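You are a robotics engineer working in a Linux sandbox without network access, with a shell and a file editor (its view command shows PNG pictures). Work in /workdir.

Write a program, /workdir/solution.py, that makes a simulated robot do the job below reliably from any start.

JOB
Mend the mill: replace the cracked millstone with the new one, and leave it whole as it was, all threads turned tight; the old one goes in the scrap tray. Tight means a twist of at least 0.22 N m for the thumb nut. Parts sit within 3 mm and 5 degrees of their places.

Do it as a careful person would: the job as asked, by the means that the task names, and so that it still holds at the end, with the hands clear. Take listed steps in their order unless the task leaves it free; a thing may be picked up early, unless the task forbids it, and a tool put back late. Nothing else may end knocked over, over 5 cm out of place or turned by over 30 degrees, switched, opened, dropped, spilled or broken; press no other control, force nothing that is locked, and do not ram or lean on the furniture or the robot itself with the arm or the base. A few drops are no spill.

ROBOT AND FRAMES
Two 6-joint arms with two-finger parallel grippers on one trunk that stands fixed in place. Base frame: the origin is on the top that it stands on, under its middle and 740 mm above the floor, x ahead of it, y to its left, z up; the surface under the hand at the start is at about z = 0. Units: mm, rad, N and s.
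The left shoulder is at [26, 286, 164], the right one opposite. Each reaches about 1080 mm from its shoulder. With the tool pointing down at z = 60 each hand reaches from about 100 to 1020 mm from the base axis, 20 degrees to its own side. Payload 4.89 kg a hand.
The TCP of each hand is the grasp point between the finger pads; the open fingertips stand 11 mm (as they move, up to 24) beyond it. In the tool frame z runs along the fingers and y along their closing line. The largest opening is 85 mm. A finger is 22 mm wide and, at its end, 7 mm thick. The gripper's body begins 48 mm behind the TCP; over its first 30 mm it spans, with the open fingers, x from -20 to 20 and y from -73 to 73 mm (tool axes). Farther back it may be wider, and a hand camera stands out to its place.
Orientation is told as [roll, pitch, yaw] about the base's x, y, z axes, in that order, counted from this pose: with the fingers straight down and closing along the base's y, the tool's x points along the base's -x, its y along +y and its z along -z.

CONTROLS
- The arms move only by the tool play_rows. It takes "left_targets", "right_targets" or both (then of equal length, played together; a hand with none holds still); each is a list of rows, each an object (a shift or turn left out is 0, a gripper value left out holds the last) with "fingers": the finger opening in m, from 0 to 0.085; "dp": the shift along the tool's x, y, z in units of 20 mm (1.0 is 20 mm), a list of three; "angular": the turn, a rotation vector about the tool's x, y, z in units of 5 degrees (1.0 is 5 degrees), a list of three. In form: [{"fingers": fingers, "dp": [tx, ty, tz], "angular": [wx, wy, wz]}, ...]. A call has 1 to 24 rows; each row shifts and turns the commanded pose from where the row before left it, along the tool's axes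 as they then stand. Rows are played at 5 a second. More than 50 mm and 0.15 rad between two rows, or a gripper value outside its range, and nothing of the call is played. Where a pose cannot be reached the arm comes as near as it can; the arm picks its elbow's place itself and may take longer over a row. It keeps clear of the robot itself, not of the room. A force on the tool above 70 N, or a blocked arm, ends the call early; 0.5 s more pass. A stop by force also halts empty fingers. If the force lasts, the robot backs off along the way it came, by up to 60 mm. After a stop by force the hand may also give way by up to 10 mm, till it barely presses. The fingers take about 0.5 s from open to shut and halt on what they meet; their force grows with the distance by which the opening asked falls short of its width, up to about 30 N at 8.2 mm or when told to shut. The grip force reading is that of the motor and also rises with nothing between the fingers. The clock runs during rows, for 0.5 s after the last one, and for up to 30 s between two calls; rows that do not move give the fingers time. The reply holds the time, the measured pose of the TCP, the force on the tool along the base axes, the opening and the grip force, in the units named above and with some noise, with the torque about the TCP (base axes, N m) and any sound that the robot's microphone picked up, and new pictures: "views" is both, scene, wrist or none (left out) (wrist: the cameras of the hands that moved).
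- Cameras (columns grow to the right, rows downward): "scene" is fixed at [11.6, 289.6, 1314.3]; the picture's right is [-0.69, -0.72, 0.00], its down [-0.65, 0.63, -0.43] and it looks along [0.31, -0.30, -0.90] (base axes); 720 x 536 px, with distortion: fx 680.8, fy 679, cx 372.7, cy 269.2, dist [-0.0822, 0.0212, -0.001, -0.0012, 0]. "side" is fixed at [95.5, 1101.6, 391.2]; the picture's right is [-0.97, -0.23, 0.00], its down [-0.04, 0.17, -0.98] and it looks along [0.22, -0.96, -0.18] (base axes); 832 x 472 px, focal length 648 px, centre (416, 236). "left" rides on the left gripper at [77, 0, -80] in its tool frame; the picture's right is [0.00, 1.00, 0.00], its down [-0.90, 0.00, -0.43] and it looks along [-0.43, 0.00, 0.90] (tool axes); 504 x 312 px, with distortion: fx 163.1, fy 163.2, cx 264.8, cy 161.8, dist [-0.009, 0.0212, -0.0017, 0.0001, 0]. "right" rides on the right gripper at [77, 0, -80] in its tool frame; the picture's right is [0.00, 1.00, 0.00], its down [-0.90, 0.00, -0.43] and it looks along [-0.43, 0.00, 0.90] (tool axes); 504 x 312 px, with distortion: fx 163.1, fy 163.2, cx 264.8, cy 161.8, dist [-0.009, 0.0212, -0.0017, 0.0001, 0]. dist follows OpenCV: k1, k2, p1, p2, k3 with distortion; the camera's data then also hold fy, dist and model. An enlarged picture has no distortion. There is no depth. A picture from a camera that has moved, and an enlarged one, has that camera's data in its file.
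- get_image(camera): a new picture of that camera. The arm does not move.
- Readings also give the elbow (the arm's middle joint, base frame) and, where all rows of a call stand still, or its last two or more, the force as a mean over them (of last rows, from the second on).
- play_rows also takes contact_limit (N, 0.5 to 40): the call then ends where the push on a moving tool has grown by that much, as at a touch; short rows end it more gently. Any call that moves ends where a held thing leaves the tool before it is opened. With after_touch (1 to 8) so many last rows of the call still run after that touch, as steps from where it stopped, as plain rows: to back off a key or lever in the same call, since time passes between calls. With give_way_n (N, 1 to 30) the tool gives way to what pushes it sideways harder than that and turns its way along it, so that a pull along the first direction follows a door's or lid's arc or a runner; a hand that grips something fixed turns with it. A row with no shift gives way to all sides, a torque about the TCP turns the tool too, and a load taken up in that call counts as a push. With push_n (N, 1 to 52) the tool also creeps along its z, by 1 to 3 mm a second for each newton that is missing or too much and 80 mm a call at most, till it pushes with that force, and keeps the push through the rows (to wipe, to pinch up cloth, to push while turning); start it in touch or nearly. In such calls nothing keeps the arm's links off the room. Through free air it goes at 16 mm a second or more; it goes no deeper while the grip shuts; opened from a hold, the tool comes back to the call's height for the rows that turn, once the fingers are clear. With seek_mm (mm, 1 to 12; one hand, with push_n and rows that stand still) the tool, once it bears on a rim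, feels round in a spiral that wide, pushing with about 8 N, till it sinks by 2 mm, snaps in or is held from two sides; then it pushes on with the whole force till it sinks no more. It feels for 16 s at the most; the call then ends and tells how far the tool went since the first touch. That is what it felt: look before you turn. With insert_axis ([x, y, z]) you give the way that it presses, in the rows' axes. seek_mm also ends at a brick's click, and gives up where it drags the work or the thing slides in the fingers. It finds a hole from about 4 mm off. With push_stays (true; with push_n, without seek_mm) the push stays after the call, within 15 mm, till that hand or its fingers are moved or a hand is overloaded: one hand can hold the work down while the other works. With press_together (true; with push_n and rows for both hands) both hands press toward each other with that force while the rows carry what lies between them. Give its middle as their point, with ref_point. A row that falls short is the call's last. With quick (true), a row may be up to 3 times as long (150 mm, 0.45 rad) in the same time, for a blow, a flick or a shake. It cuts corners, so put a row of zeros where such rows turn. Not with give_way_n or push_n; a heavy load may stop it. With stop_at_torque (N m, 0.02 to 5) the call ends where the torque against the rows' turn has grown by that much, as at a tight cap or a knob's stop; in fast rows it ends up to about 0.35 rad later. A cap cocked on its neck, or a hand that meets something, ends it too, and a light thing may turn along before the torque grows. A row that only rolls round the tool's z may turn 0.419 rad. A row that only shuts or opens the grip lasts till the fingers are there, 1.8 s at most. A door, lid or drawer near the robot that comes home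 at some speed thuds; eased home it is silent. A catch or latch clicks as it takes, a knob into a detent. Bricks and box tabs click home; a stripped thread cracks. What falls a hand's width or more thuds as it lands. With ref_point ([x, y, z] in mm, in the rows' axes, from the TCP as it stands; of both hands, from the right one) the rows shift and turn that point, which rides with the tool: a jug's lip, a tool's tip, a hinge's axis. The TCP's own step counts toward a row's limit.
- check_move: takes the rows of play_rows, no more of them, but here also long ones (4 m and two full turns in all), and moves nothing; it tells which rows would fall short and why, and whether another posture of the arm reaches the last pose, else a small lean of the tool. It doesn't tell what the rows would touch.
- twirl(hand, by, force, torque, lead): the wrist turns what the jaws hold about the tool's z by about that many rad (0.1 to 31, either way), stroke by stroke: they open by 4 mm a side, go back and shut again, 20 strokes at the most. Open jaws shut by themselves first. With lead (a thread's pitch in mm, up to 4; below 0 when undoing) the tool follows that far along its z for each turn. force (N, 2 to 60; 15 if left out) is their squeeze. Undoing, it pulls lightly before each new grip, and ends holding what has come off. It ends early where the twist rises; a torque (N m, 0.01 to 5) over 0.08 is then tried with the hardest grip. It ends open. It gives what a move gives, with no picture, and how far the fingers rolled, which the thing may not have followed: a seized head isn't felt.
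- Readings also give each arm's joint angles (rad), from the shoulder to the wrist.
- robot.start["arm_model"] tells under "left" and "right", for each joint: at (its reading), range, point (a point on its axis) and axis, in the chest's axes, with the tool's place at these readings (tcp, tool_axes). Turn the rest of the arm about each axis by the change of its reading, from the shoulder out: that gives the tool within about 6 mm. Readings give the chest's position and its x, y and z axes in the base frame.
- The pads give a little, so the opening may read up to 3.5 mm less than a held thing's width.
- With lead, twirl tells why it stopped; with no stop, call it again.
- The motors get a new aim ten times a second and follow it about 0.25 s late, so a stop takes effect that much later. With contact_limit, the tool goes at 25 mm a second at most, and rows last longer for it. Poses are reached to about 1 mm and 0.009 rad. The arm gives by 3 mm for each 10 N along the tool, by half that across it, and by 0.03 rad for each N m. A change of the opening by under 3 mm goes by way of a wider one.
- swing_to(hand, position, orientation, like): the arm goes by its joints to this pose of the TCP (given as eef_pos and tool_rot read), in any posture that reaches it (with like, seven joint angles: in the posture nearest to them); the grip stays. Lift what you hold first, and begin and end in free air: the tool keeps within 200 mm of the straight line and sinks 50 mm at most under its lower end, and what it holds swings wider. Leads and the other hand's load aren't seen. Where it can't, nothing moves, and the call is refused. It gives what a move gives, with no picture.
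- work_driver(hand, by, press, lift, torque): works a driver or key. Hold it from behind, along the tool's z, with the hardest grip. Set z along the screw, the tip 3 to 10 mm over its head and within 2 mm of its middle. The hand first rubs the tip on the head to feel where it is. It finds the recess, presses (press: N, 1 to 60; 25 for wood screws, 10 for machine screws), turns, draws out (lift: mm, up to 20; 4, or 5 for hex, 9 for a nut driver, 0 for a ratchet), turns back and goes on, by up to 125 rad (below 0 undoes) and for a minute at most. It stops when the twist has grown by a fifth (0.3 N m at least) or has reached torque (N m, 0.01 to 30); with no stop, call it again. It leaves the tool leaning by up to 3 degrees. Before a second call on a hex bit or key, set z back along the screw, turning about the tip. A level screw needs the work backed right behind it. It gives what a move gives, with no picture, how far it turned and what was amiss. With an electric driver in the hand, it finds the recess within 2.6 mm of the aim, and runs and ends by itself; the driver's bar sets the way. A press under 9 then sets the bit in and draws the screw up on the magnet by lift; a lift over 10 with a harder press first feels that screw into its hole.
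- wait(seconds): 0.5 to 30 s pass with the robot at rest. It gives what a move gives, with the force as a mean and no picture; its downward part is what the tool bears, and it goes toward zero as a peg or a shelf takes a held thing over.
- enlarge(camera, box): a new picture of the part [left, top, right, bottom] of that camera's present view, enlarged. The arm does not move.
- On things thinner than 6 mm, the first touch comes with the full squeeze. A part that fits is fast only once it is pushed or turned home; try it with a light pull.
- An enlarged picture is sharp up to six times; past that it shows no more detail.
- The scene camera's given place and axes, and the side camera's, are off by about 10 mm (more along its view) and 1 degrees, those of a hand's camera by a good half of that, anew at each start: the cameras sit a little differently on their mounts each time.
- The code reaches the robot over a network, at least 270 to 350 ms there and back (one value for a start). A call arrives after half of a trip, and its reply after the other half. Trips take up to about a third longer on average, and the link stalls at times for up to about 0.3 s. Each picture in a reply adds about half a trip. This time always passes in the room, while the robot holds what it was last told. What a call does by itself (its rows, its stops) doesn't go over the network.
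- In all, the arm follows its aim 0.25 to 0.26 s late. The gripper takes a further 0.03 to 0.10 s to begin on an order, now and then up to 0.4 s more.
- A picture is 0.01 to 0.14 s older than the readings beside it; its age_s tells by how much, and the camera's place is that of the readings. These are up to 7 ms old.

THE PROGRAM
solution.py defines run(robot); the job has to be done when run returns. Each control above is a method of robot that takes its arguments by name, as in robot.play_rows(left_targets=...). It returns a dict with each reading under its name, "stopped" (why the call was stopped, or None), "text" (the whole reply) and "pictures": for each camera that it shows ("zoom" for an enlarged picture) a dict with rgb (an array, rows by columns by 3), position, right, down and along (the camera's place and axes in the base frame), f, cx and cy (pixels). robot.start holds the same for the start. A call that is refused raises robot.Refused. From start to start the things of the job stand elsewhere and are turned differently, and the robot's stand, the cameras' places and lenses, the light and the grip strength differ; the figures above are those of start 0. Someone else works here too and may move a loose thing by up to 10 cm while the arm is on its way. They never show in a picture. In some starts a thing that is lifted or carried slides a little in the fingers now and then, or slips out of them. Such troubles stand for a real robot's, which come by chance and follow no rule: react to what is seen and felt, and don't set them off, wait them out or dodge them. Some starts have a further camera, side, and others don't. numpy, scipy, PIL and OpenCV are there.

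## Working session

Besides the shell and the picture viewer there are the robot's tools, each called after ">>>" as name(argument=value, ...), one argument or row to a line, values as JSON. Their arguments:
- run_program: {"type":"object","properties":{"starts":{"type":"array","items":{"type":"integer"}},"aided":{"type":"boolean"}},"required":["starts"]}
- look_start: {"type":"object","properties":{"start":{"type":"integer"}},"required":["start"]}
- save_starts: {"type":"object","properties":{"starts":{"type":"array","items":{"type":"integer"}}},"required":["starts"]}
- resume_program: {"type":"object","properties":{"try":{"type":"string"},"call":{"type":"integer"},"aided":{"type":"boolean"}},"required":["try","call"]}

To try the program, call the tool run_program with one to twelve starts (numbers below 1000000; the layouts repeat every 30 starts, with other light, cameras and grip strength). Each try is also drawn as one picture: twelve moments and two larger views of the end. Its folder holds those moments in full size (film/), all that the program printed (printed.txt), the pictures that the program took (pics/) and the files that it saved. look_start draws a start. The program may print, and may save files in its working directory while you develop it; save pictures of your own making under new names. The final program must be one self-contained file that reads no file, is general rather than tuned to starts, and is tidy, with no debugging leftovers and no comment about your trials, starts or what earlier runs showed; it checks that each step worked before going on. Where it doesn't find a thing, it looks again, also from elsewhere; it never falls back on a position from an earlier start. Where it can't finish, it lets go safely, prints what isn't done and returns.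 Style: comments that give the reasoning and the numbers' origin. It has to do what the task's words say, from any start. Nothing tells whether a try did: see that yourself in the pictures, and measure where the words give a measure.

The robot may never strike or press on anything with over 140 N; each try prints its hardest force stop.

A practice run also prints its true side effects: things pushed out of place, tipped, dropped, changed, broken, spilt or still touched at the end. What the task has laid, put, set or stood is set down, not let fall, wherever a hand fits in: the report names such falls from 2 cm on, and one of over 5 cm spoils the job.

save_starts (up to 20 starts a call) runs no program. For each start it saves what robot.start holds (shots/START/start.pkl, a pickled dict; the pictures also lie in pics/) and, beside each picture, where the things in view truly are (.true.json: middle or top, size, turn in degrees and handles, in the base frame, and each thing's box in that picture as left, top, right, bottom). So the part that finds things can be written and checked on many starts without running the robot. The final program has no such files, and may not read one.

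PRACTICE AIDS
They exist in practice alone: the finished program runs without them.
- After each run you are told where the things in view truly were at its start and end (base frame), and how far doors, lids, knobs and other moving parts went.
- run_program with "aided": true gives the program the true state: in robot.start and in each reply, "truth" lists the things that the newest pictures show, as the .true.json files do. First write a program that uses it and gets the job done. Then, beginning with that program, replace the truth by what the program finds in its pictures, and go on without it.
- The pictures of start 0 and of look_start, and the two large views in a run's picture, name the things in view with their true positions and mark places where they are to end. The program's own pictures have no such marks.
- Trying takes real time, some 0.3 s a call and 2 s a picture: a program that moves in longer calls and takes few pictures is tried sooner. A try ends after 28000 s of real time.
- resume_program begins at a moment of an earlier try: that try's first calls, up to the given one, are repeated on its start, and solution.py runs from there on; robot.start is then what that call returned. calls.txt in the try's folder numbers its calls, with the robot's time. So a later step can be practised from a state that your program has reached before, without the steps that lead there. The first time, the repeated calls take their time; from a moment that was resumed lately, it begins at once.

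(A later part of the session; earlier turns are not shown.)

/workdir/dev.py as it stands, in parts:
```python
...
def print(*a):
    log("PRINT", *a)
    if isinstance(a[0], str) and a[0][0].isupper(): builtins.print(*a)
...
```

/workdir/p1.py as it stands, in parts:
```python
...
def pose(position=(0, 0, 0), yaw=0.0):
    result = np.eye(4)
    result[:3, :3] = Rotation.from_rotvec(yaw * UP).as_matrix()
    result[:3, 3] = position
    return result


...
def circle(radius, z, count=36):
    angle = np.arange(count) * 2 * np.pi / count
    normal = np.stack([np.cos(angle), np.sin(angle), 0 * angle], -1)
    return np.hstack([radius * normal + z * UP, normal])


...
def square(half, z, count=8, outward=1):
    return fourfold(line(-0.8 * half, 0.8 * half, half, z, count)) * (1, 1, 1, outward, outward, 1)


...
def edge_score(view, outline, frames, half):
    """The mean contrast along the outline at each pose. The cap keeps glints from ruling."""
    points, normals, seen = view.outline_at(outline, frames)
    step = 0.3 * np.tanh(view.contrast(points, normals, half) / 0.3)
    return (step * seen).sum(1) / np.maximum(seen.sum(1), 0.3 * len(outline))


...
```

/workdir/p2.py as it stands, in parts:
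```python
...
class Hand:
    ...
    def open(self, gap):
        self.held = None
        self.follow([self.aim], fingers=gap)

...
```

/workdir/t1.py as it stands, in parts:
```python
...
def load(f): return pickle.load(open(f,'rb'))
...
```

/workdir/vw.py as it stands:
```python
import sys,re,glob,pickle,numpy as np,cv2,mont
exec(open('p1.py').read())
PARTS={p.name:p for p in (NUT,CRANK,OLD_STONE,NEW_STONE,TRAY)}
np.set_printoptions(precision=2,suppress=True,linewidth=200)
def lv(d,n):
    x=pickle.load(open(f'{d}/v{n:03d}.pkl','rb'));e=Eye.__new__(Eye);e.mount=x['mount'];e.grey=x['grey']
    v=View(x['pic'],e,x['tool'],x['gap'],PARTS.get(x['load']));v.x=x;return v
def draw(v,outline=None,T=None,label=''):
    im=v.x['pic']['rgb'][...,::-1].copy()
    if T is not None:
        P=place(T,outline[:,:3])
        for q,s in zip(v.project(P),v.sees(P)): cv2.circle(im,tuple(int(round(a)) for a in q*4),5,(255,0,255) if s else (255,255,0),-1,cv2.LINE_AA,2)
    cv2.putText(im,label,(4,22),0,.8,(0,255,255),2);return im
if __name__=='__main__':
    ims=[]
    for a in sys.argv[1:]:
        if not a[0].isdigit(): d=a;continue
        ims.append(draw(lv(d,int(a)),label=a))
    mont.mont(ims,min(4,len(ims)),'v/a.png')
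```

```bash
cd /workdir && grep -n -B14 -A12 "passed its limit" runs/016_start17/log.txt | head -50 | cut -c1-190
```

```text
43-   set_down <210.0 -210.0 0.0|0.0 0.0 -89.9>  [t172 <370.8 -212.7 144.6|0.0 8.0 -89.6> F[-0. -0. -2.] g40.0]
44-     ~truth v10 mill crank [211.0, -247.0, 95.0] -90.0 4 [62.0, 128.0]
45-     ~truth v10 thumb nut [370.0, -50.0, 8.0] 174.0 0 [0.0, 16.0]
46-     ~truth v10 cracked millstone [371.0, -209.0, 71.0] -90.0 0 [46.0, 96.0]
47-     in_hand v10 crank <-0.0 0.0 24.0|0.0 0.0 0.0>  -> (<3.0 0.2 22.0|-0.0 5.4 0.2> 0.94) 
48-     feel -56  -> False t182 <210.1 -211.8 35.0|-0.2 -5.4 -89.2> F[ 0. -1. -2.] g40.0
49-     feel -22 step=1.50 limit=3.85 -> True t186 <209.9 -211.7 24.8|-0.2 -5.4 -89.2> F[ 0. -0. -3.] g40.0
50- scrap_old_stone   [t187 <210.1 -211.6 24.8|-0.2 -5.4 -89.2> F[-1. -1. -0.] g56.3]
51-   locate cracked  [t187 <210.1 -211.6 24.8|-0.2 -5.4 -89.2> F[-1. -1. -0.] g56.3]
52-     ~truth v11 mill crank [210.0, -248.0, 29.0] -89.0 0 [0.0, 58.0]
53-     pinpoint v11 cracked <370.6 -210.0 46.0|0.0 0.0 -89.9> 24  -> (<370.9 -209.3 46.0|0.0 0.0 91.9> 0.62 0.76) 
54-   pick cracked <370.9 -209.3 46.0|0.0 0.0 91.9>  [t192 <371.0 -209.6 150.9|-0.3 0.0 0.4> F[ 0. -0.  0.] g85.2]
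55-     feel 20.50 along=[-0. -0. -1.] -> False t197 <371.2 -208.9 129.3|-0.2 -0.1 2.2> F[-1. -0. -0.] g40.0
56-     feel 22 along=[-0. -0. -1.] -> False t200 <371.3 -209.7 108.0|-0.2 -0.1 2.1> F[1. 1. 0.] g40.0
57:     !! grip Setback('the arm was stopped (stopped in row 1 (right hand): the force on the tool passed its limit at 70 N (the readings are from after the stop); the commanded pose is now 
58:     !! pick Setback('the arm was stopped (stopped in row 1 (right hand): the force on the tool passed its limit at 70 N (the readings are from after the stop); the commanded pose is now 
59:   !! scrap_old_stone Setback('the arm was stopped (stopped in row 1 (right hand): the force on the tool passed its limit at 70 N (the readings are from after the stop); the commanded pos
60: PRINT Could not put the cracked millstone in the scrap tray: the arm was stopped (stopped in row 1 (right hand): the force on the tool passed its limit at 70 N (the readings are from aft
61: recover the arm was stopped (stopped in row 1 (right hand): the force on the tool passed its limit at 70 N (the readings are from after the stop); the commanded pose is now the measured 
62- scrap_old_stone   [t203 <371.5 -209.4 189.3|0.1 -0.3 2.2> F[ 0. -0. -1.] g22.2]
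63-   locate cracked  [t203 <371.5 -209.4 189.3|0.1 -0.3 2.2> F[ 0. -0. -1.] g22.2]
64-     ~truth v12 cracked millstone [371.0, -210.0, 71.0] -88.0 0 [46.0, 96.0]
65-     pinpoint v12 cracked <370.9 -209.3 46.0|0.0 0.0 91.9> 24  -> (<371.0 -209.5 46.0|0.0 -0.0 -85.5> 0.62 0.72) 
66-   pick cracked <371.0 -209.5 46.0|0.0 -0.0 -85.5>  [t205 <371.2 -209.0 150.2|0.0 0.0 1.7> F[ 0. -0.  0.] g85.3]
67-     feel 20.50 along=[ 0. -0. -1.] -> False t213 <370.4 -209.2 130.6|-0.2 -0.1 -85.4> F[0. 0. 0.] g40.2
68-     feel 22 along=[ 0. -0. -1.] -> False t216 <370.6 -209.2 108.9|-0.2 -0.1 -85.4> F[ 1. -1. -0.] g40.2
69-     grip cracked  -> None t217 <370.6 -209.1 109.2|-0.1 -0.1 -85.4> F[ 2.  1. -1.] g22.1
70-     feel 73.30 limit=17.40 -> False t221 <371.4 -208.6 181.9|-0.2 -0.1 -85.4> F[-0. -1. -6.] g22.1
71-   locate tray  [t221 <371.4 -208.6 181.9|-0.2 -0.1 -85.4> F[-0. -1. -6.] g22.1]
72-     ~truth v13 cracked millstone [327.0, -415.0, 93.0] -9.0 0 [67.0, 118.0]
73-     pinpoint v13 tray <326.6 -415.7 -0.0|-0.0 0.0 -99.4> 24  -> (<326.9 -412.1 -0.0|-0.0 0.0 -9.4> 1.00 0.72) 
```

```bash
cd /workdir && head -5 runs/016_start17/calls.txt | cut -c1-250; grep -n "^ *[0-9]*.* 20[0-3]\.[0-9] s\| 19[7-9]\.[0-9] s" runs/016_start17/calls.txt | cut -c1-250 | head; ls runs/016_start17 | head -20; python3 vw.py runs/016_start20 15 17 19 49 50
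```

```text
1 1.1 s play_rows
2 4.4 s play_rows
3 6.0 s play_rows
4 7.7 s play_rows
5 9.3 s play_rows
99:99 197.0 s play_rows
100:100 198.1 s play_rows
101:101 199.9 s play_rows
102:102 201.1 s play_rows
103:103 202.7 s play_rows
104:104 203.1 s check_move
calls.txt
film
film.png
log.txt
pics
printed.txt
solution.py
v000.pkl
v001.pkl
v002.pkl
v003.pkl
v004.pkl
v005.pkl
v006.pkl
v007.pkl
v008.pkl
v009.pkl
v010.pkl
v011.pkl
v012.pkl
```

View /workdir/v/a.png

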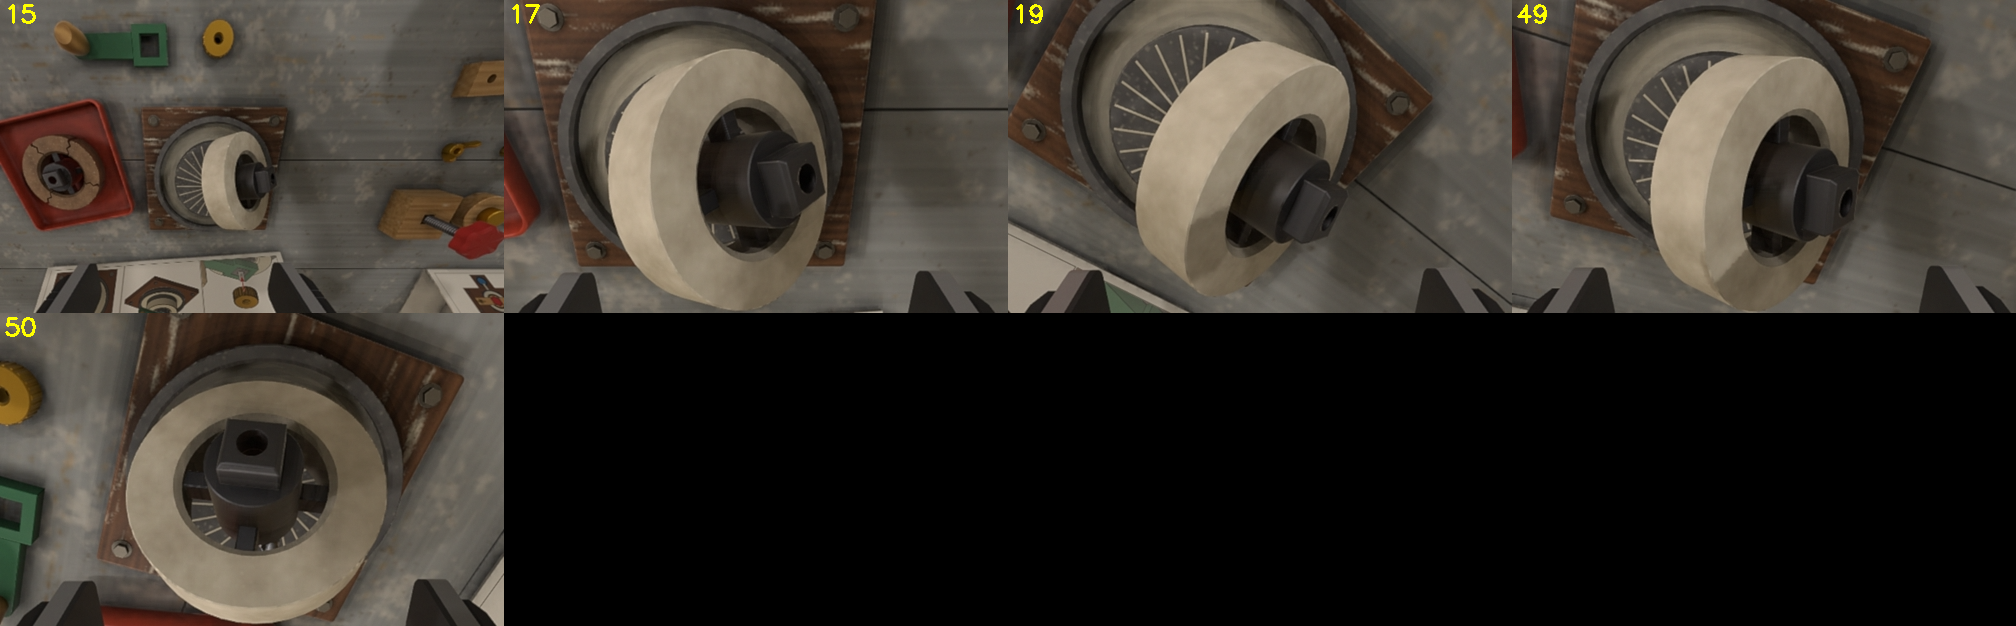

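```bash
cd /workdir && python3 - <<'E'
import json,glob
seen={}
for f in sorted(glob.glob('shots/20/pics/*.true.json')):
    d=json.load(open(f))
    L=d if isinstance(d,list) else d.get('things',d)
    for t in L:
        if t['name'] not in seen:
            seen[t['name']]=1; print({k:v for k,v in t.items() if k not in('box',)})
E
cat vw.py; python3 -c "import mujoco" ; ls runs | tail -12
```

```text
{'name': 'new millstone', 'centre': [254.0, 197.0, 25.0], 'size': [104.0, 104.0, 50.0], 'yaw': 13.0, 'tilt': 0, 'foot_top_z': [0.0, 50.0]}
{'name': 'mill crank', 'centre': [321.0, 4.0, 113.0], 'size': [112.0, 40.0, 58.0], 'yaw': -90.0, 'tilt': 1, 'foot_top_z': [83.0, 143.0]}
{'name': 'thumb nut', 'centre': [320.0, 40.0, 104.0], 'size': [34.0, 34.0, 16.0], 'yaw': -90.0, 'tilt': 0, 'foot_top_z': [96.0, 112.0]}
{'name': 'cracked millstone', 'centre': [320.0, 40.0, 71.0], 'size': [104.0, 104.0, 50.0], 'yaw': -90.0, 'tilt': 0, 'foot_top_z': [46.0, 96.0]}
{'name': 'scrap tray', 'top': [314.0, -169.0, 4.0], 'size': [150.0, 150.0], 'yaw': -78.0}
{'name': 'leaflet', 'centre': [572.0, -30.0, 133.0], 'size': [420.0, 193.0, 265.0], 'yaw': -85.0, 'tilt': 0, 'foot_top_z': [0.0, 265.0]}
{'name': 'press spindle', 'centre': [380.0, 365.0, 56.0], 'size': [49.0, 42.0, 100.0], 'yaw': -90.0, 'tilt': 0, 'foot_top_z': [6.0, 106.0]}
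{'name': 'spindle holder', 'centre': [380.0, 365.0, 18.0], 'size': [70.0, 70.0, 36.0], 'yaw': -90.0, 'tilt': 0, 'foot_top_z': [0.0, 36.0]}
{'name': 'pressing block', 'centre': [380.0, 470.0, 18.0], 'size': [62.0, 62.0, 36.0], 'yaw': -90.0, 'tilt': 0, 'foot_top_z': [0.0, 36.0]}
{'name': 'wing nut', 'centre': [286.0, 385.0, 12.0], 'size': [42.0, 19.0, 24.0], 'yaw': -50.0, 'tilt': 0, 'foot_top_z': [0.0, 24.0]}
import sys,re,glob,pickle,numpy as np,cv2,mont
exec(open('p1.py').read())
PARTS={p.name:p for p in (NUT,CRANK,OLD_STONE,NEW_STONE,TRAY)}
np.set_printoptions(precision=2,suppress=True,linewidth=200)
def lv(d,n):
    x=pickle.load(open(f'{d}/v{n:03d}.pkl','rb'));e=Eye.__new__(Eye);e.mount=x['mount'];e.grey=x['grey']
    v=View(x['pic'],e,x['tool'],x['gap'],PARTS.get(x['load']));v.x=x;return v
def draw(v,outline=None,T=None,label=''):
    im=v.x['pic']['rgb'][...,::-1].copy()
    if T is not None:
        P=place(T,outline[:,:3])
        for q,s in zip(v.project(P),v.sees(P)): cv2.circle(im,tuple(int(round(a)) for a in q*4),5,(255,0,255) if s else (255,255,0),-1,cv2.LINE_AA,2)
    cv2.putText(im,label,(4,22),0,.8,(0,255,255),2);return im
if __name__=='__main__':
    ims=[]
    for a in sys.argv[1:]:
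        if not a[0].isdigit(): d=a;continue
        ims.append(draw(lv(d,int(a)),label=a))
    mont.mont(ims,min(4,len(ims)),'v/a.png')
013_start10
013_start3
014_start0
015_start10
015_start16
015_start23
016_start1
016_start11
016_start17
016_start2
016_start20
016_start7
```

```bash
cd /workdir && python3 -c "import mujoco" 2>&1 | tail -1; grep -n "pinpoint v[0-9]* crank\|in_hand v[0-9]* crank\|pinpoint v[0-9]* nut" runs/016_start1/log.txt | cut -c1-150
```

```text
15:   pinpoint v2 nut <265.0 40.0 96.0|0.0 0.0 0.0> 28 (5 5 5)  -> (<267.1 43.2 90.1|0.2 -1.2 -0.0> 1.00 0.94) 
16:   pinpoint v3 nut <267.1 43.2 96.0|0.0 0.0 0.0> 28 (5 5 5)  -> (<268.1 44.0 89.5|-1.2 -1.4 0.0> 1.00 0.88) 
17:   pinpoint v4 nut <267.1 43.2 96.0|0.0 0.0 0.0> 28 (5 5 5)  -> (<273.7 44.4 91.3|1.8 0.4 0.0> 0.93 0.91) 
18:   pinpoint v5 nut <267.1 43.2 96.0|0.0 0.0 0.0> 28 (5 5 5)  -> (<266.8 38.7 92.0|-0.2 -0.1 -0.0> 0.94 0.93) 
19:   pinpoint v6 nut <267.1 43.2 96.0|0.0 0.0 0.0> 28 (5 5 5)  -> (<267.0 38.2 86.6|0.8 0.3 0.0> 0.89 0.95) 
20:   pinpoint v7 nut <267.1 43.2 96.0|0.0 0.0 0.0> 28 (5 5 5)  -> (<269.9 36.5 85.5|0.4 -0.4 -0.0> 0.83 0.95) 
54:     in_hand v10 crank <-0.0 0.0 24.0|0.0 0.0 0.0>  -> (<0.9 0.0 26.0|-0.2 1.9 0.2> 0.88) 
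90:     pinpoint v16 crank <140.0 180.0 0.0|0.0 0.0 -90.0> 24  -> (<140.3 179.8 -0.0|-0.0 0.0 -89.6> 0.97 0.81) 
103:     pinpoint v19 crank <225.2 174.4 0.0|0.0 0.0 0.0> 24  -> (<226.8 177.8 -0.0|-0.0 -0.0 -149.2> 0.94 0.85) 
117:     pinpoint v23 crank <228.5 181.3 0.0|0.0 0.0 0.0> 24  -> (<228.4 182.9 -0.0|0.0 -0.0 -153.6> 0.96 0.83) 
125:     in_hand v25 crank <-0.0 0.0 24.0|0.0 0.0 0.0>  -> (<1.6 -0.4 25.0|-0.8 2.2 -0.7> 0.87) 
131:     pinpoint v26 nut <110.0 40.0 0.0|0.0 0.0 -0.0> 24  -> (<110.3 39.5 0.0|-0.0 -0.0 -0.0> 1.00 0.90) 
```

```bash
cd /workdir && python3 vw.py runs/016_start1 2 5 14 15 16 19 23 26; python3 -c "
import pickle;x=pickle.load(open('runs/016_start1/v016.pkl','rb'));print(x['pic']['rgb'].shape,x['pic']['f'],x['mount'].round(3))"; sed -n 86,126p runs/016_start1/log.txt | grep -v "feel\|truth.*stone" | cut -c1-150
```

```text
(313, 504, 3) 500.1 [[ 4.0000e-03 -8.9900e-01 -4.3800e-01  7.8451e+01]
 [ 1.0000e+00  1.0000e-03  7.0000e-03 -4.2940e+00]
 [-6.0000e-03 -4.3800e-01  8.9900e-01 -9.1778e+01]
 [ 0.0000e+00  0.0000e+00  0.0000e+00  1.0000e+00]]
 fit_crank   [t257 <269.5 38.9 112.9|-0.4 0.5 0.2> F[-0.  0.  0.] g39.6]
   locate crank  [t257 <269.5 38.9 112.9|-0.4 0.5 0.2> F[-0.  0.  0.] g39.6]
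     pinpoint v16 crank <140.0 180.0 0.0|0.0 0.0 -90.0> 24  -> (<140.3 179.8 -0.0|-0.0 0.0 -89.6> 0.97 0.81) 
   pick crank <140.3 179.8 -0.0|-0.0 0.0 -89.6>  [t262 <136.9 179.1 103.5|0.1 -0.1 -89.6> F[0. 0. 0.] g85.4]
     grip crank  -> None t275 <140.4 180.3 23.6|-0.1 0.2 -89.6> F[-0.  0.  0.] g40.0
   slide_on <270.5 40.0 84.0|0.0 0.0 -90.0>  [t275 <140.4 180.3 23.6|-0.1 0.2 -89.6> F[-0.  0.  0.] g40.0]
     !! slide_on Slip('the crank slipped out of the fingers') t279 <240.2 69.4 146.1|0.0 0.1 -89.7> F[-1. -1.  0.] g0.0
   !! fit_crank Slip('the crank slipped out of the fingers') t279 <240.2 69.4 146.1|0.0 0.1 -89.7> F[-1. -1.  0.] g0.0
 PRINT Could not fit the crank: the crank slipped out of the fingers.
 recover the crank slipped out of the fingers  [t279 <240.2 69.4 146.1|0.0 0.1 -89.7> F[-1. -1.  0.] g0.0]
 fit_crank   [t280 <238.3 68.6 190.1|0.0 0.1 -89.6> F[ 0. -1. -0.] g0.0]
   locate crank  [t280 <238.3 68.6 190.1|0.0 0.1 -89.6> F[ 0. -1. -0.] g0.0]
     ~truth v17 mill crank [196.0, 159.0, 29.0] -149.0 0 [0.0, 58.0]
     pinpoint v19 crank <225.2 174.4 0.0|0.0 0.0 0.0> 24  -> (<226.8 177.8 -0.0|-0.0 -0.0 -149.2> 0.94 0.85) 
     leaning (v19 v20) crank <225.2 174.4 0.0|0.0 0.0 0.0>  -> (<226.2 177.9 0.3|-2.6 -1.6 -149.2> 0.87) 
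   pick crank <226.2 177.9 0.3|-2.6 -1.6 -149.2>  [t298 <223.4 174.2 105.0|-0.1 0.2 -90.0> F[-0.  0.  1.] g85.3]
     grip crank  -> None t326 <226.5 177.4 24.8|-2.4 -1.5 -148.8> F[ 0. -0.  3.] g40.4
   slide_on <270.5 40.0 84.0|0.0 0.0 -90.0>  [t326 <226.5 177.4 24.8|-2.4 -1.5 -148.8> F[ 0. -0.  3.] g40.4]
     !! slide_on Slip('the crank slipped out of the fingers') t329 <228.5 176.3 141.8|-2.5 -1.4 -148.8> F[-0.  1.  2.] g0.0
   !! fit_crank Slip('the crank slipped out of the fingers') t329 <228.5 176.3 141.8|-2.5 -1.4 -148.8> F[-0.  1.  2.] g0.0
 PRINT Could not fit the crank: the crank slipped out of the fingers.
 recover the crank slipped out of the fingers  [t329 <228.5 176.3 141.8|-2.5 -1.4 -148.8> F[-0.  1.  2.] g0.0]
 fit_crank   [t330 <227.4 176.3 190.3|-2.5 -1.3 -148.8> F[-0. -0.  1.] g0.0]
   locate crank  [t330 <227.4 176.3 190.3|-2.5 -1.3 -148.8> F[-0. -0.  1.] g0.0]
     ~truth v21 mill crank [196.0, 167.0, 29.0] -153.0 0 [0.0, 58.0]
     pinpoint v23 crank <228.5 181.3 0.0|0.0 0.0 0.0> 24  -> (<228.4 182.9 -0.0|0.0 -0.0 -153.6> 0.96 0.83) 
     leaning (v23 v24) crank <228.5 181.3 0.0|0.0 0.0 0.0>  -> (<227.3 183.1 1.4|-2.6 -1.7 -153.7> 0.89) 
   pick crank <227.3 183.1 1.4|-2.6 -1.7 -153.7>  [t352 <228.9 180.3 105.1|0.0 -0.1 -90.1> F[1. 0. 0.] g85.2]
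     grip crank  -> None t377 <227.7 181.9 25.0|-2.6 -1.6 -153.5> F[-0. -1.  0.] g40.2
   slide_on <270.5 40.0 84.0|0.0 0.0 -90.0>  [t377 <227.7 181.9 25.0|-2.6 -1.6 -153.5> F[-0. -1.  0.] g40.2]
     ~truth v25 mill crank [269.0, 5.0, 150.0] -90.0 3 [118.0, 181.0]
     in_hand v25 crank <-0.0 0.0 24.0|0.0 0.0 0.0>  -> (<1.6 -0.4 25.0|-0.8 2.2 -0.7> 0.87) 
```

View /workdir/v/a.png

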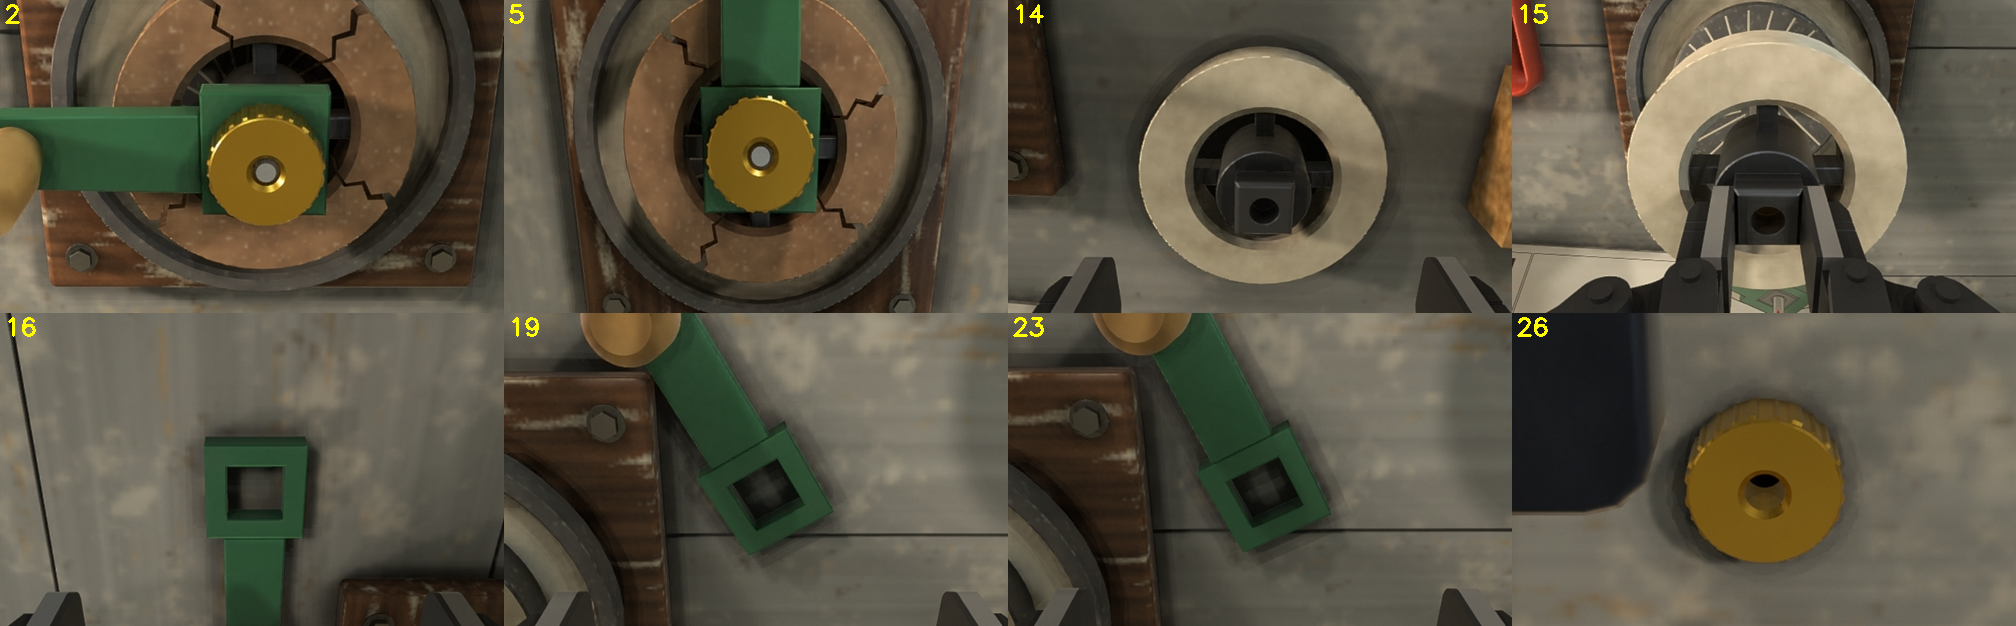

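```bash
cd /workdir && cat > t4.py <<'E'
from vw import *
d='runs/016_start1'
V=[lv(d,n) for n in range(2,8)]; last=lv(d,14)
for v in V: v.eye.mount=last.eye.mount
mill=last.x['mill']; print(mill[:3,3])
def scan(views,fr,make,A,B,k=5):
    S=np.array([[sum(edge_score(v,make(a,b),[fr],0.6)[0] for v in views) for b in B] for a in A])
    for _ in range(k):
        i,j=np.unravel_index(S.argmax(),S.shape); print('  a %.1f z %.1f s %.2f'%(A[i],B[j],S[i,j])); S[max(0,i-4):i+5,max(0,j-6):j+7]=0
print('pan'); scan(V,mill,lambda r,z:circle(r,z,90),np.arange(55,95,.7),np.arange(10,70,1.))
W=[lv(d,n) for n in (0,1,17,18,21,22)]
for v in W: v.eye.mount=last.eye.mount
print('base'); scan(V+W,mill,lambda r,z:square(r,z,20),np.arange(70,100,.7),np.arange(4,40,1.),3)
print('hub'); scan([lv(d,14)],pose((344,228,0)),lambda r,z:circle(r,z,60),np.arange(14,24,.5),np.array([38.]),2)
E
python3 t4.py; python3 vw.py runs/016_start1 17 18 22 0
```

```text
[270.46  39.98   0.  ]
pan
  a 79.5 z 39.0 s 0.93
  a 70.4 z 41.0 s 0.79
  a 68.3 z 49.0 s 0.73
  a 71.1 z 31.0 s 0.71
  a 73.9 z 38.0 s 0.70
base
  a 70.0 z 37.0 s 0.78
  a 94.5 z 15.0 s 0.77
  a 72.1 z 29.0 s 0.76
hub
  a 19.0 z 38.0 s 0.17
  a 21.5 z 38.0 s 0.08
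```

View /workdir/v/a.png

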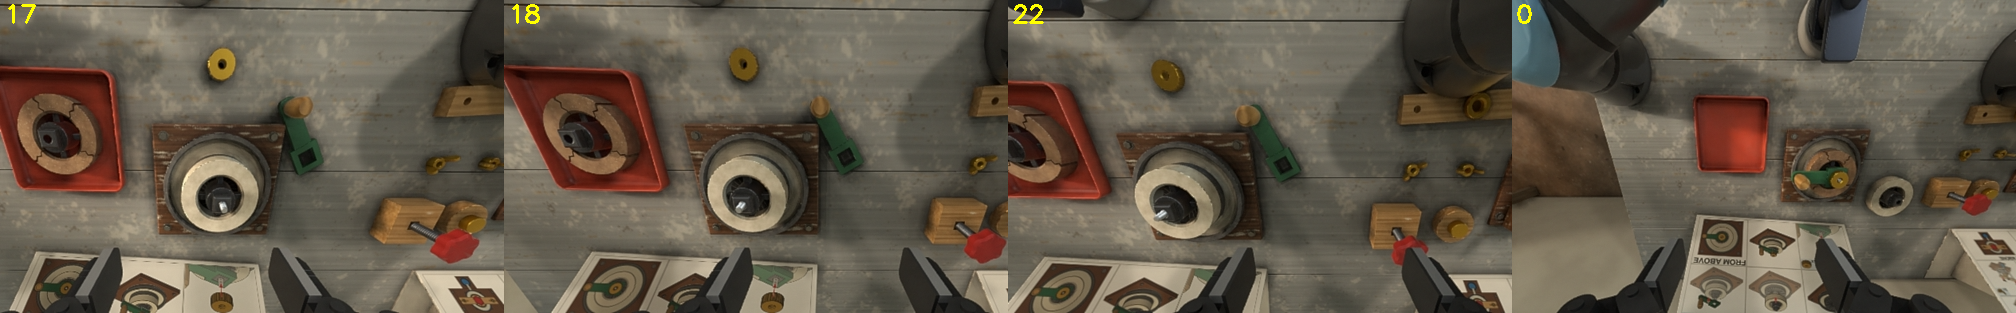

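```bash
cd /workdir && for s in 1 11 17 7 2; do echo "== $s"; grep -B3 -A5 "^ *tighten" runs/016_start$s/log.txt | grep "roll\|nut_height" | cut -c1-110; grep "truth.*crank" runs/016_start$s/log.txt | tail -3 | cut -c1-100; done; cat t1.py | head -30
```

```text
== 1
   nut_height 96.72  -> 96.75 
   roll -3.34 True q 1.53 Tz -0.23
     roll -0.60 True q 1.66 Tz -0.32
     roll -0.15 False q 1.77 Tz 0.55
   ~truth v33 mill crank [270.0, 2.0, 112.0] -90.0 4 [79.0, 145.0]
   ~truth v34 mill crank [270.0, 3.0, 112.0] -90.0 2 [81.0, 143.0]
   ~truth v35 mill crank [270.0, 3.0, 113.0] -90.0 1 [83.0, 143.0]
== 11
   nut_height 96.88  -> 96.90 
   roll -2.58 True q 1.56 Tz -0.15
     roll -0.60 True q 1.93 Tz -0.35
     roll -0.15 False q 2.05 Tz 0.49
   ~truth v26 mill crank [320.0, 3.0, 112.0] -91.0 4 [79.0, 145.0]
   ~truth v27 mill crank [320.0, 4.0, 112.0] -91.0 2 [81.0, 144.0]
   ~truth v28 mill crank [320.0, 4.0, 113.0] -91.0 1 [83.0, 143.0]
== 17
   nut_height 97.26  -> 97.16 
   roll -1.27 True q 1.89 Tz -0.22
     roll -0.60 True q 1.96 Tz -0.41
     roll -0.15 False q 2.08 Tz 0.6
   ~truth v26 mill crank [370.0, -247.0, 112.0] -91.0 4 [79.0, 145.0]
   ~truth v27 mill crank [370.0, -247.0, 112.0] -91.0 2 [81.0, 144.0]
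   ~truth v28 mill crank [370.0, -246.0, 113.0] -91.0 1 [83.0, 143.0]
== 7
   nut_height 96  -> 96.05 
   roll -5.60 True q 0.28 Tz 0.02
     roll -0.60 False q 0.88 Tz 0.07
     roll -0.15 False q 1.03 Tz 0.04
     roll -0.60 True q 1.62 Tz -0.16
     roll -0.15 False q 1.74 Tz 0.7
   ~truth v25 mill crank [370.0, -48.0, 112.0] -91.0 4 [79.0, 145.0]
   ~truth v26 mill crank [369.0, -47.0, 112.0] -92.0 2 [81.0, 144.0]
   ~truth v27 mill crank [369.0, -47.0, 113.0] -93.0 1 [83.0, 143.0]
== 2
   nut_height 97.12  -> 97.21 
   roll -4.61 True q 1.65 Tz -0.37
     roll -0.60 True q 1.69 Tz -0.14
     roll -0.15 False q 1.82 Tz 0.48
   ~truth v28 mill crank [372.0, -47.0, 112.0] -90.0 4 [79.0, 145.0]
   ~truth v29 mill crank [372.0, -46.0, 112.0] -90.0 2 [81.0, 144.0]
   ~truth v30 mill crank [371.0, -45.0, 113.0] -90.0 1 [83.0, 143.0]
exec(open('p1.py').read())
import pickle,glob,mont,time
np.set_printoptions(precision=2,suppress=True,linewidth=200)
def tool(d):
    T=np.eye(4);T[:3,:3]=d['R'];T[:3,3]=d['p'];return T
def load(f): return pickle.load(open(f,'rb'))
def draw(v,outline,T):
    im=cv2.resize(v.rgb[...,::-1].clip(0,255).astype(np.uint8),None,fx=2,fy=2,interpolation=cv2.INTER_CUBIC)
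    P=place(T,outline[:,:3])
    for q,s in zip(v.project(P),v.sees(P)): cv2.circle(im,tuple(int(round(a)) for a in (q*2+.5)*4),6,(255,0,255) if s else (255,255,0),-1,cv2.LINE_AA,2)
    return im
def calibrate(eye,views):
    seen=[]
    for v in views:
        T,l,f=pinpoint(v,NUT,raised(pose(views[0].tool[:3,3]*[1,1,0]),96),25,(5,5,5,.02,.02,.01));seen.append(v.project(place(T,16*UP)))
    def res(x):
        P=np.r_[x[6:],112]
        return np.concatenate([(v.project(P,v.camera@motion(x[:6]))-q)*v.grain(pose(P))/.15 for v,q in zip(views,seen)]+[x[:3]/6,x[3:6]/.01])
    r=least_squares(res,np.r_[np.zeros(6),views[0].tool[:2,3]],x_scale=[1,1,1,.01,.01,.01,1,1]);eye.mount=eye.mount@motion(r.x[:6])
    print('cal',r.x[:3],np.degrees(r.x[3:6]),r.x[6:],'rms',np.std(r.fun[:-6])*.15)
def setup(d):
    D=[load(f) for f in sorted(glob.glob(d+'/cal*.pkl'))]
    eye=Eye(D[0]['full'],tool(D[0]));eye.grey=GREY.get(d.split('start')[1],np.array([110,108,100.]))
    calibrate(eye,[View(x['zoom'],eye,tool(x),x['gap']) for x in D]);return eye
GREY={'1':[111,105,91.],'3':[110,109,102.],'7':[115,108,97.],'11':[109,117,116.],'17':[107,115,111.],'20':[103,98,91.]}
GREY={k:np.array(v) for k,v in GREY.items()}
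def show(T): return T[:3,3],Rotation.from_matrix(T[:3,:3]).as_euler('xyz',degrees=True)
def tru(x,n):
    t=[t for t in x['truth'] if t['name']==n and 'centre' in t]
    return t and (t[0]['centre'],t[0]['yaw'],t[0]['tilt'],t[0]['foot_top_z'])
```

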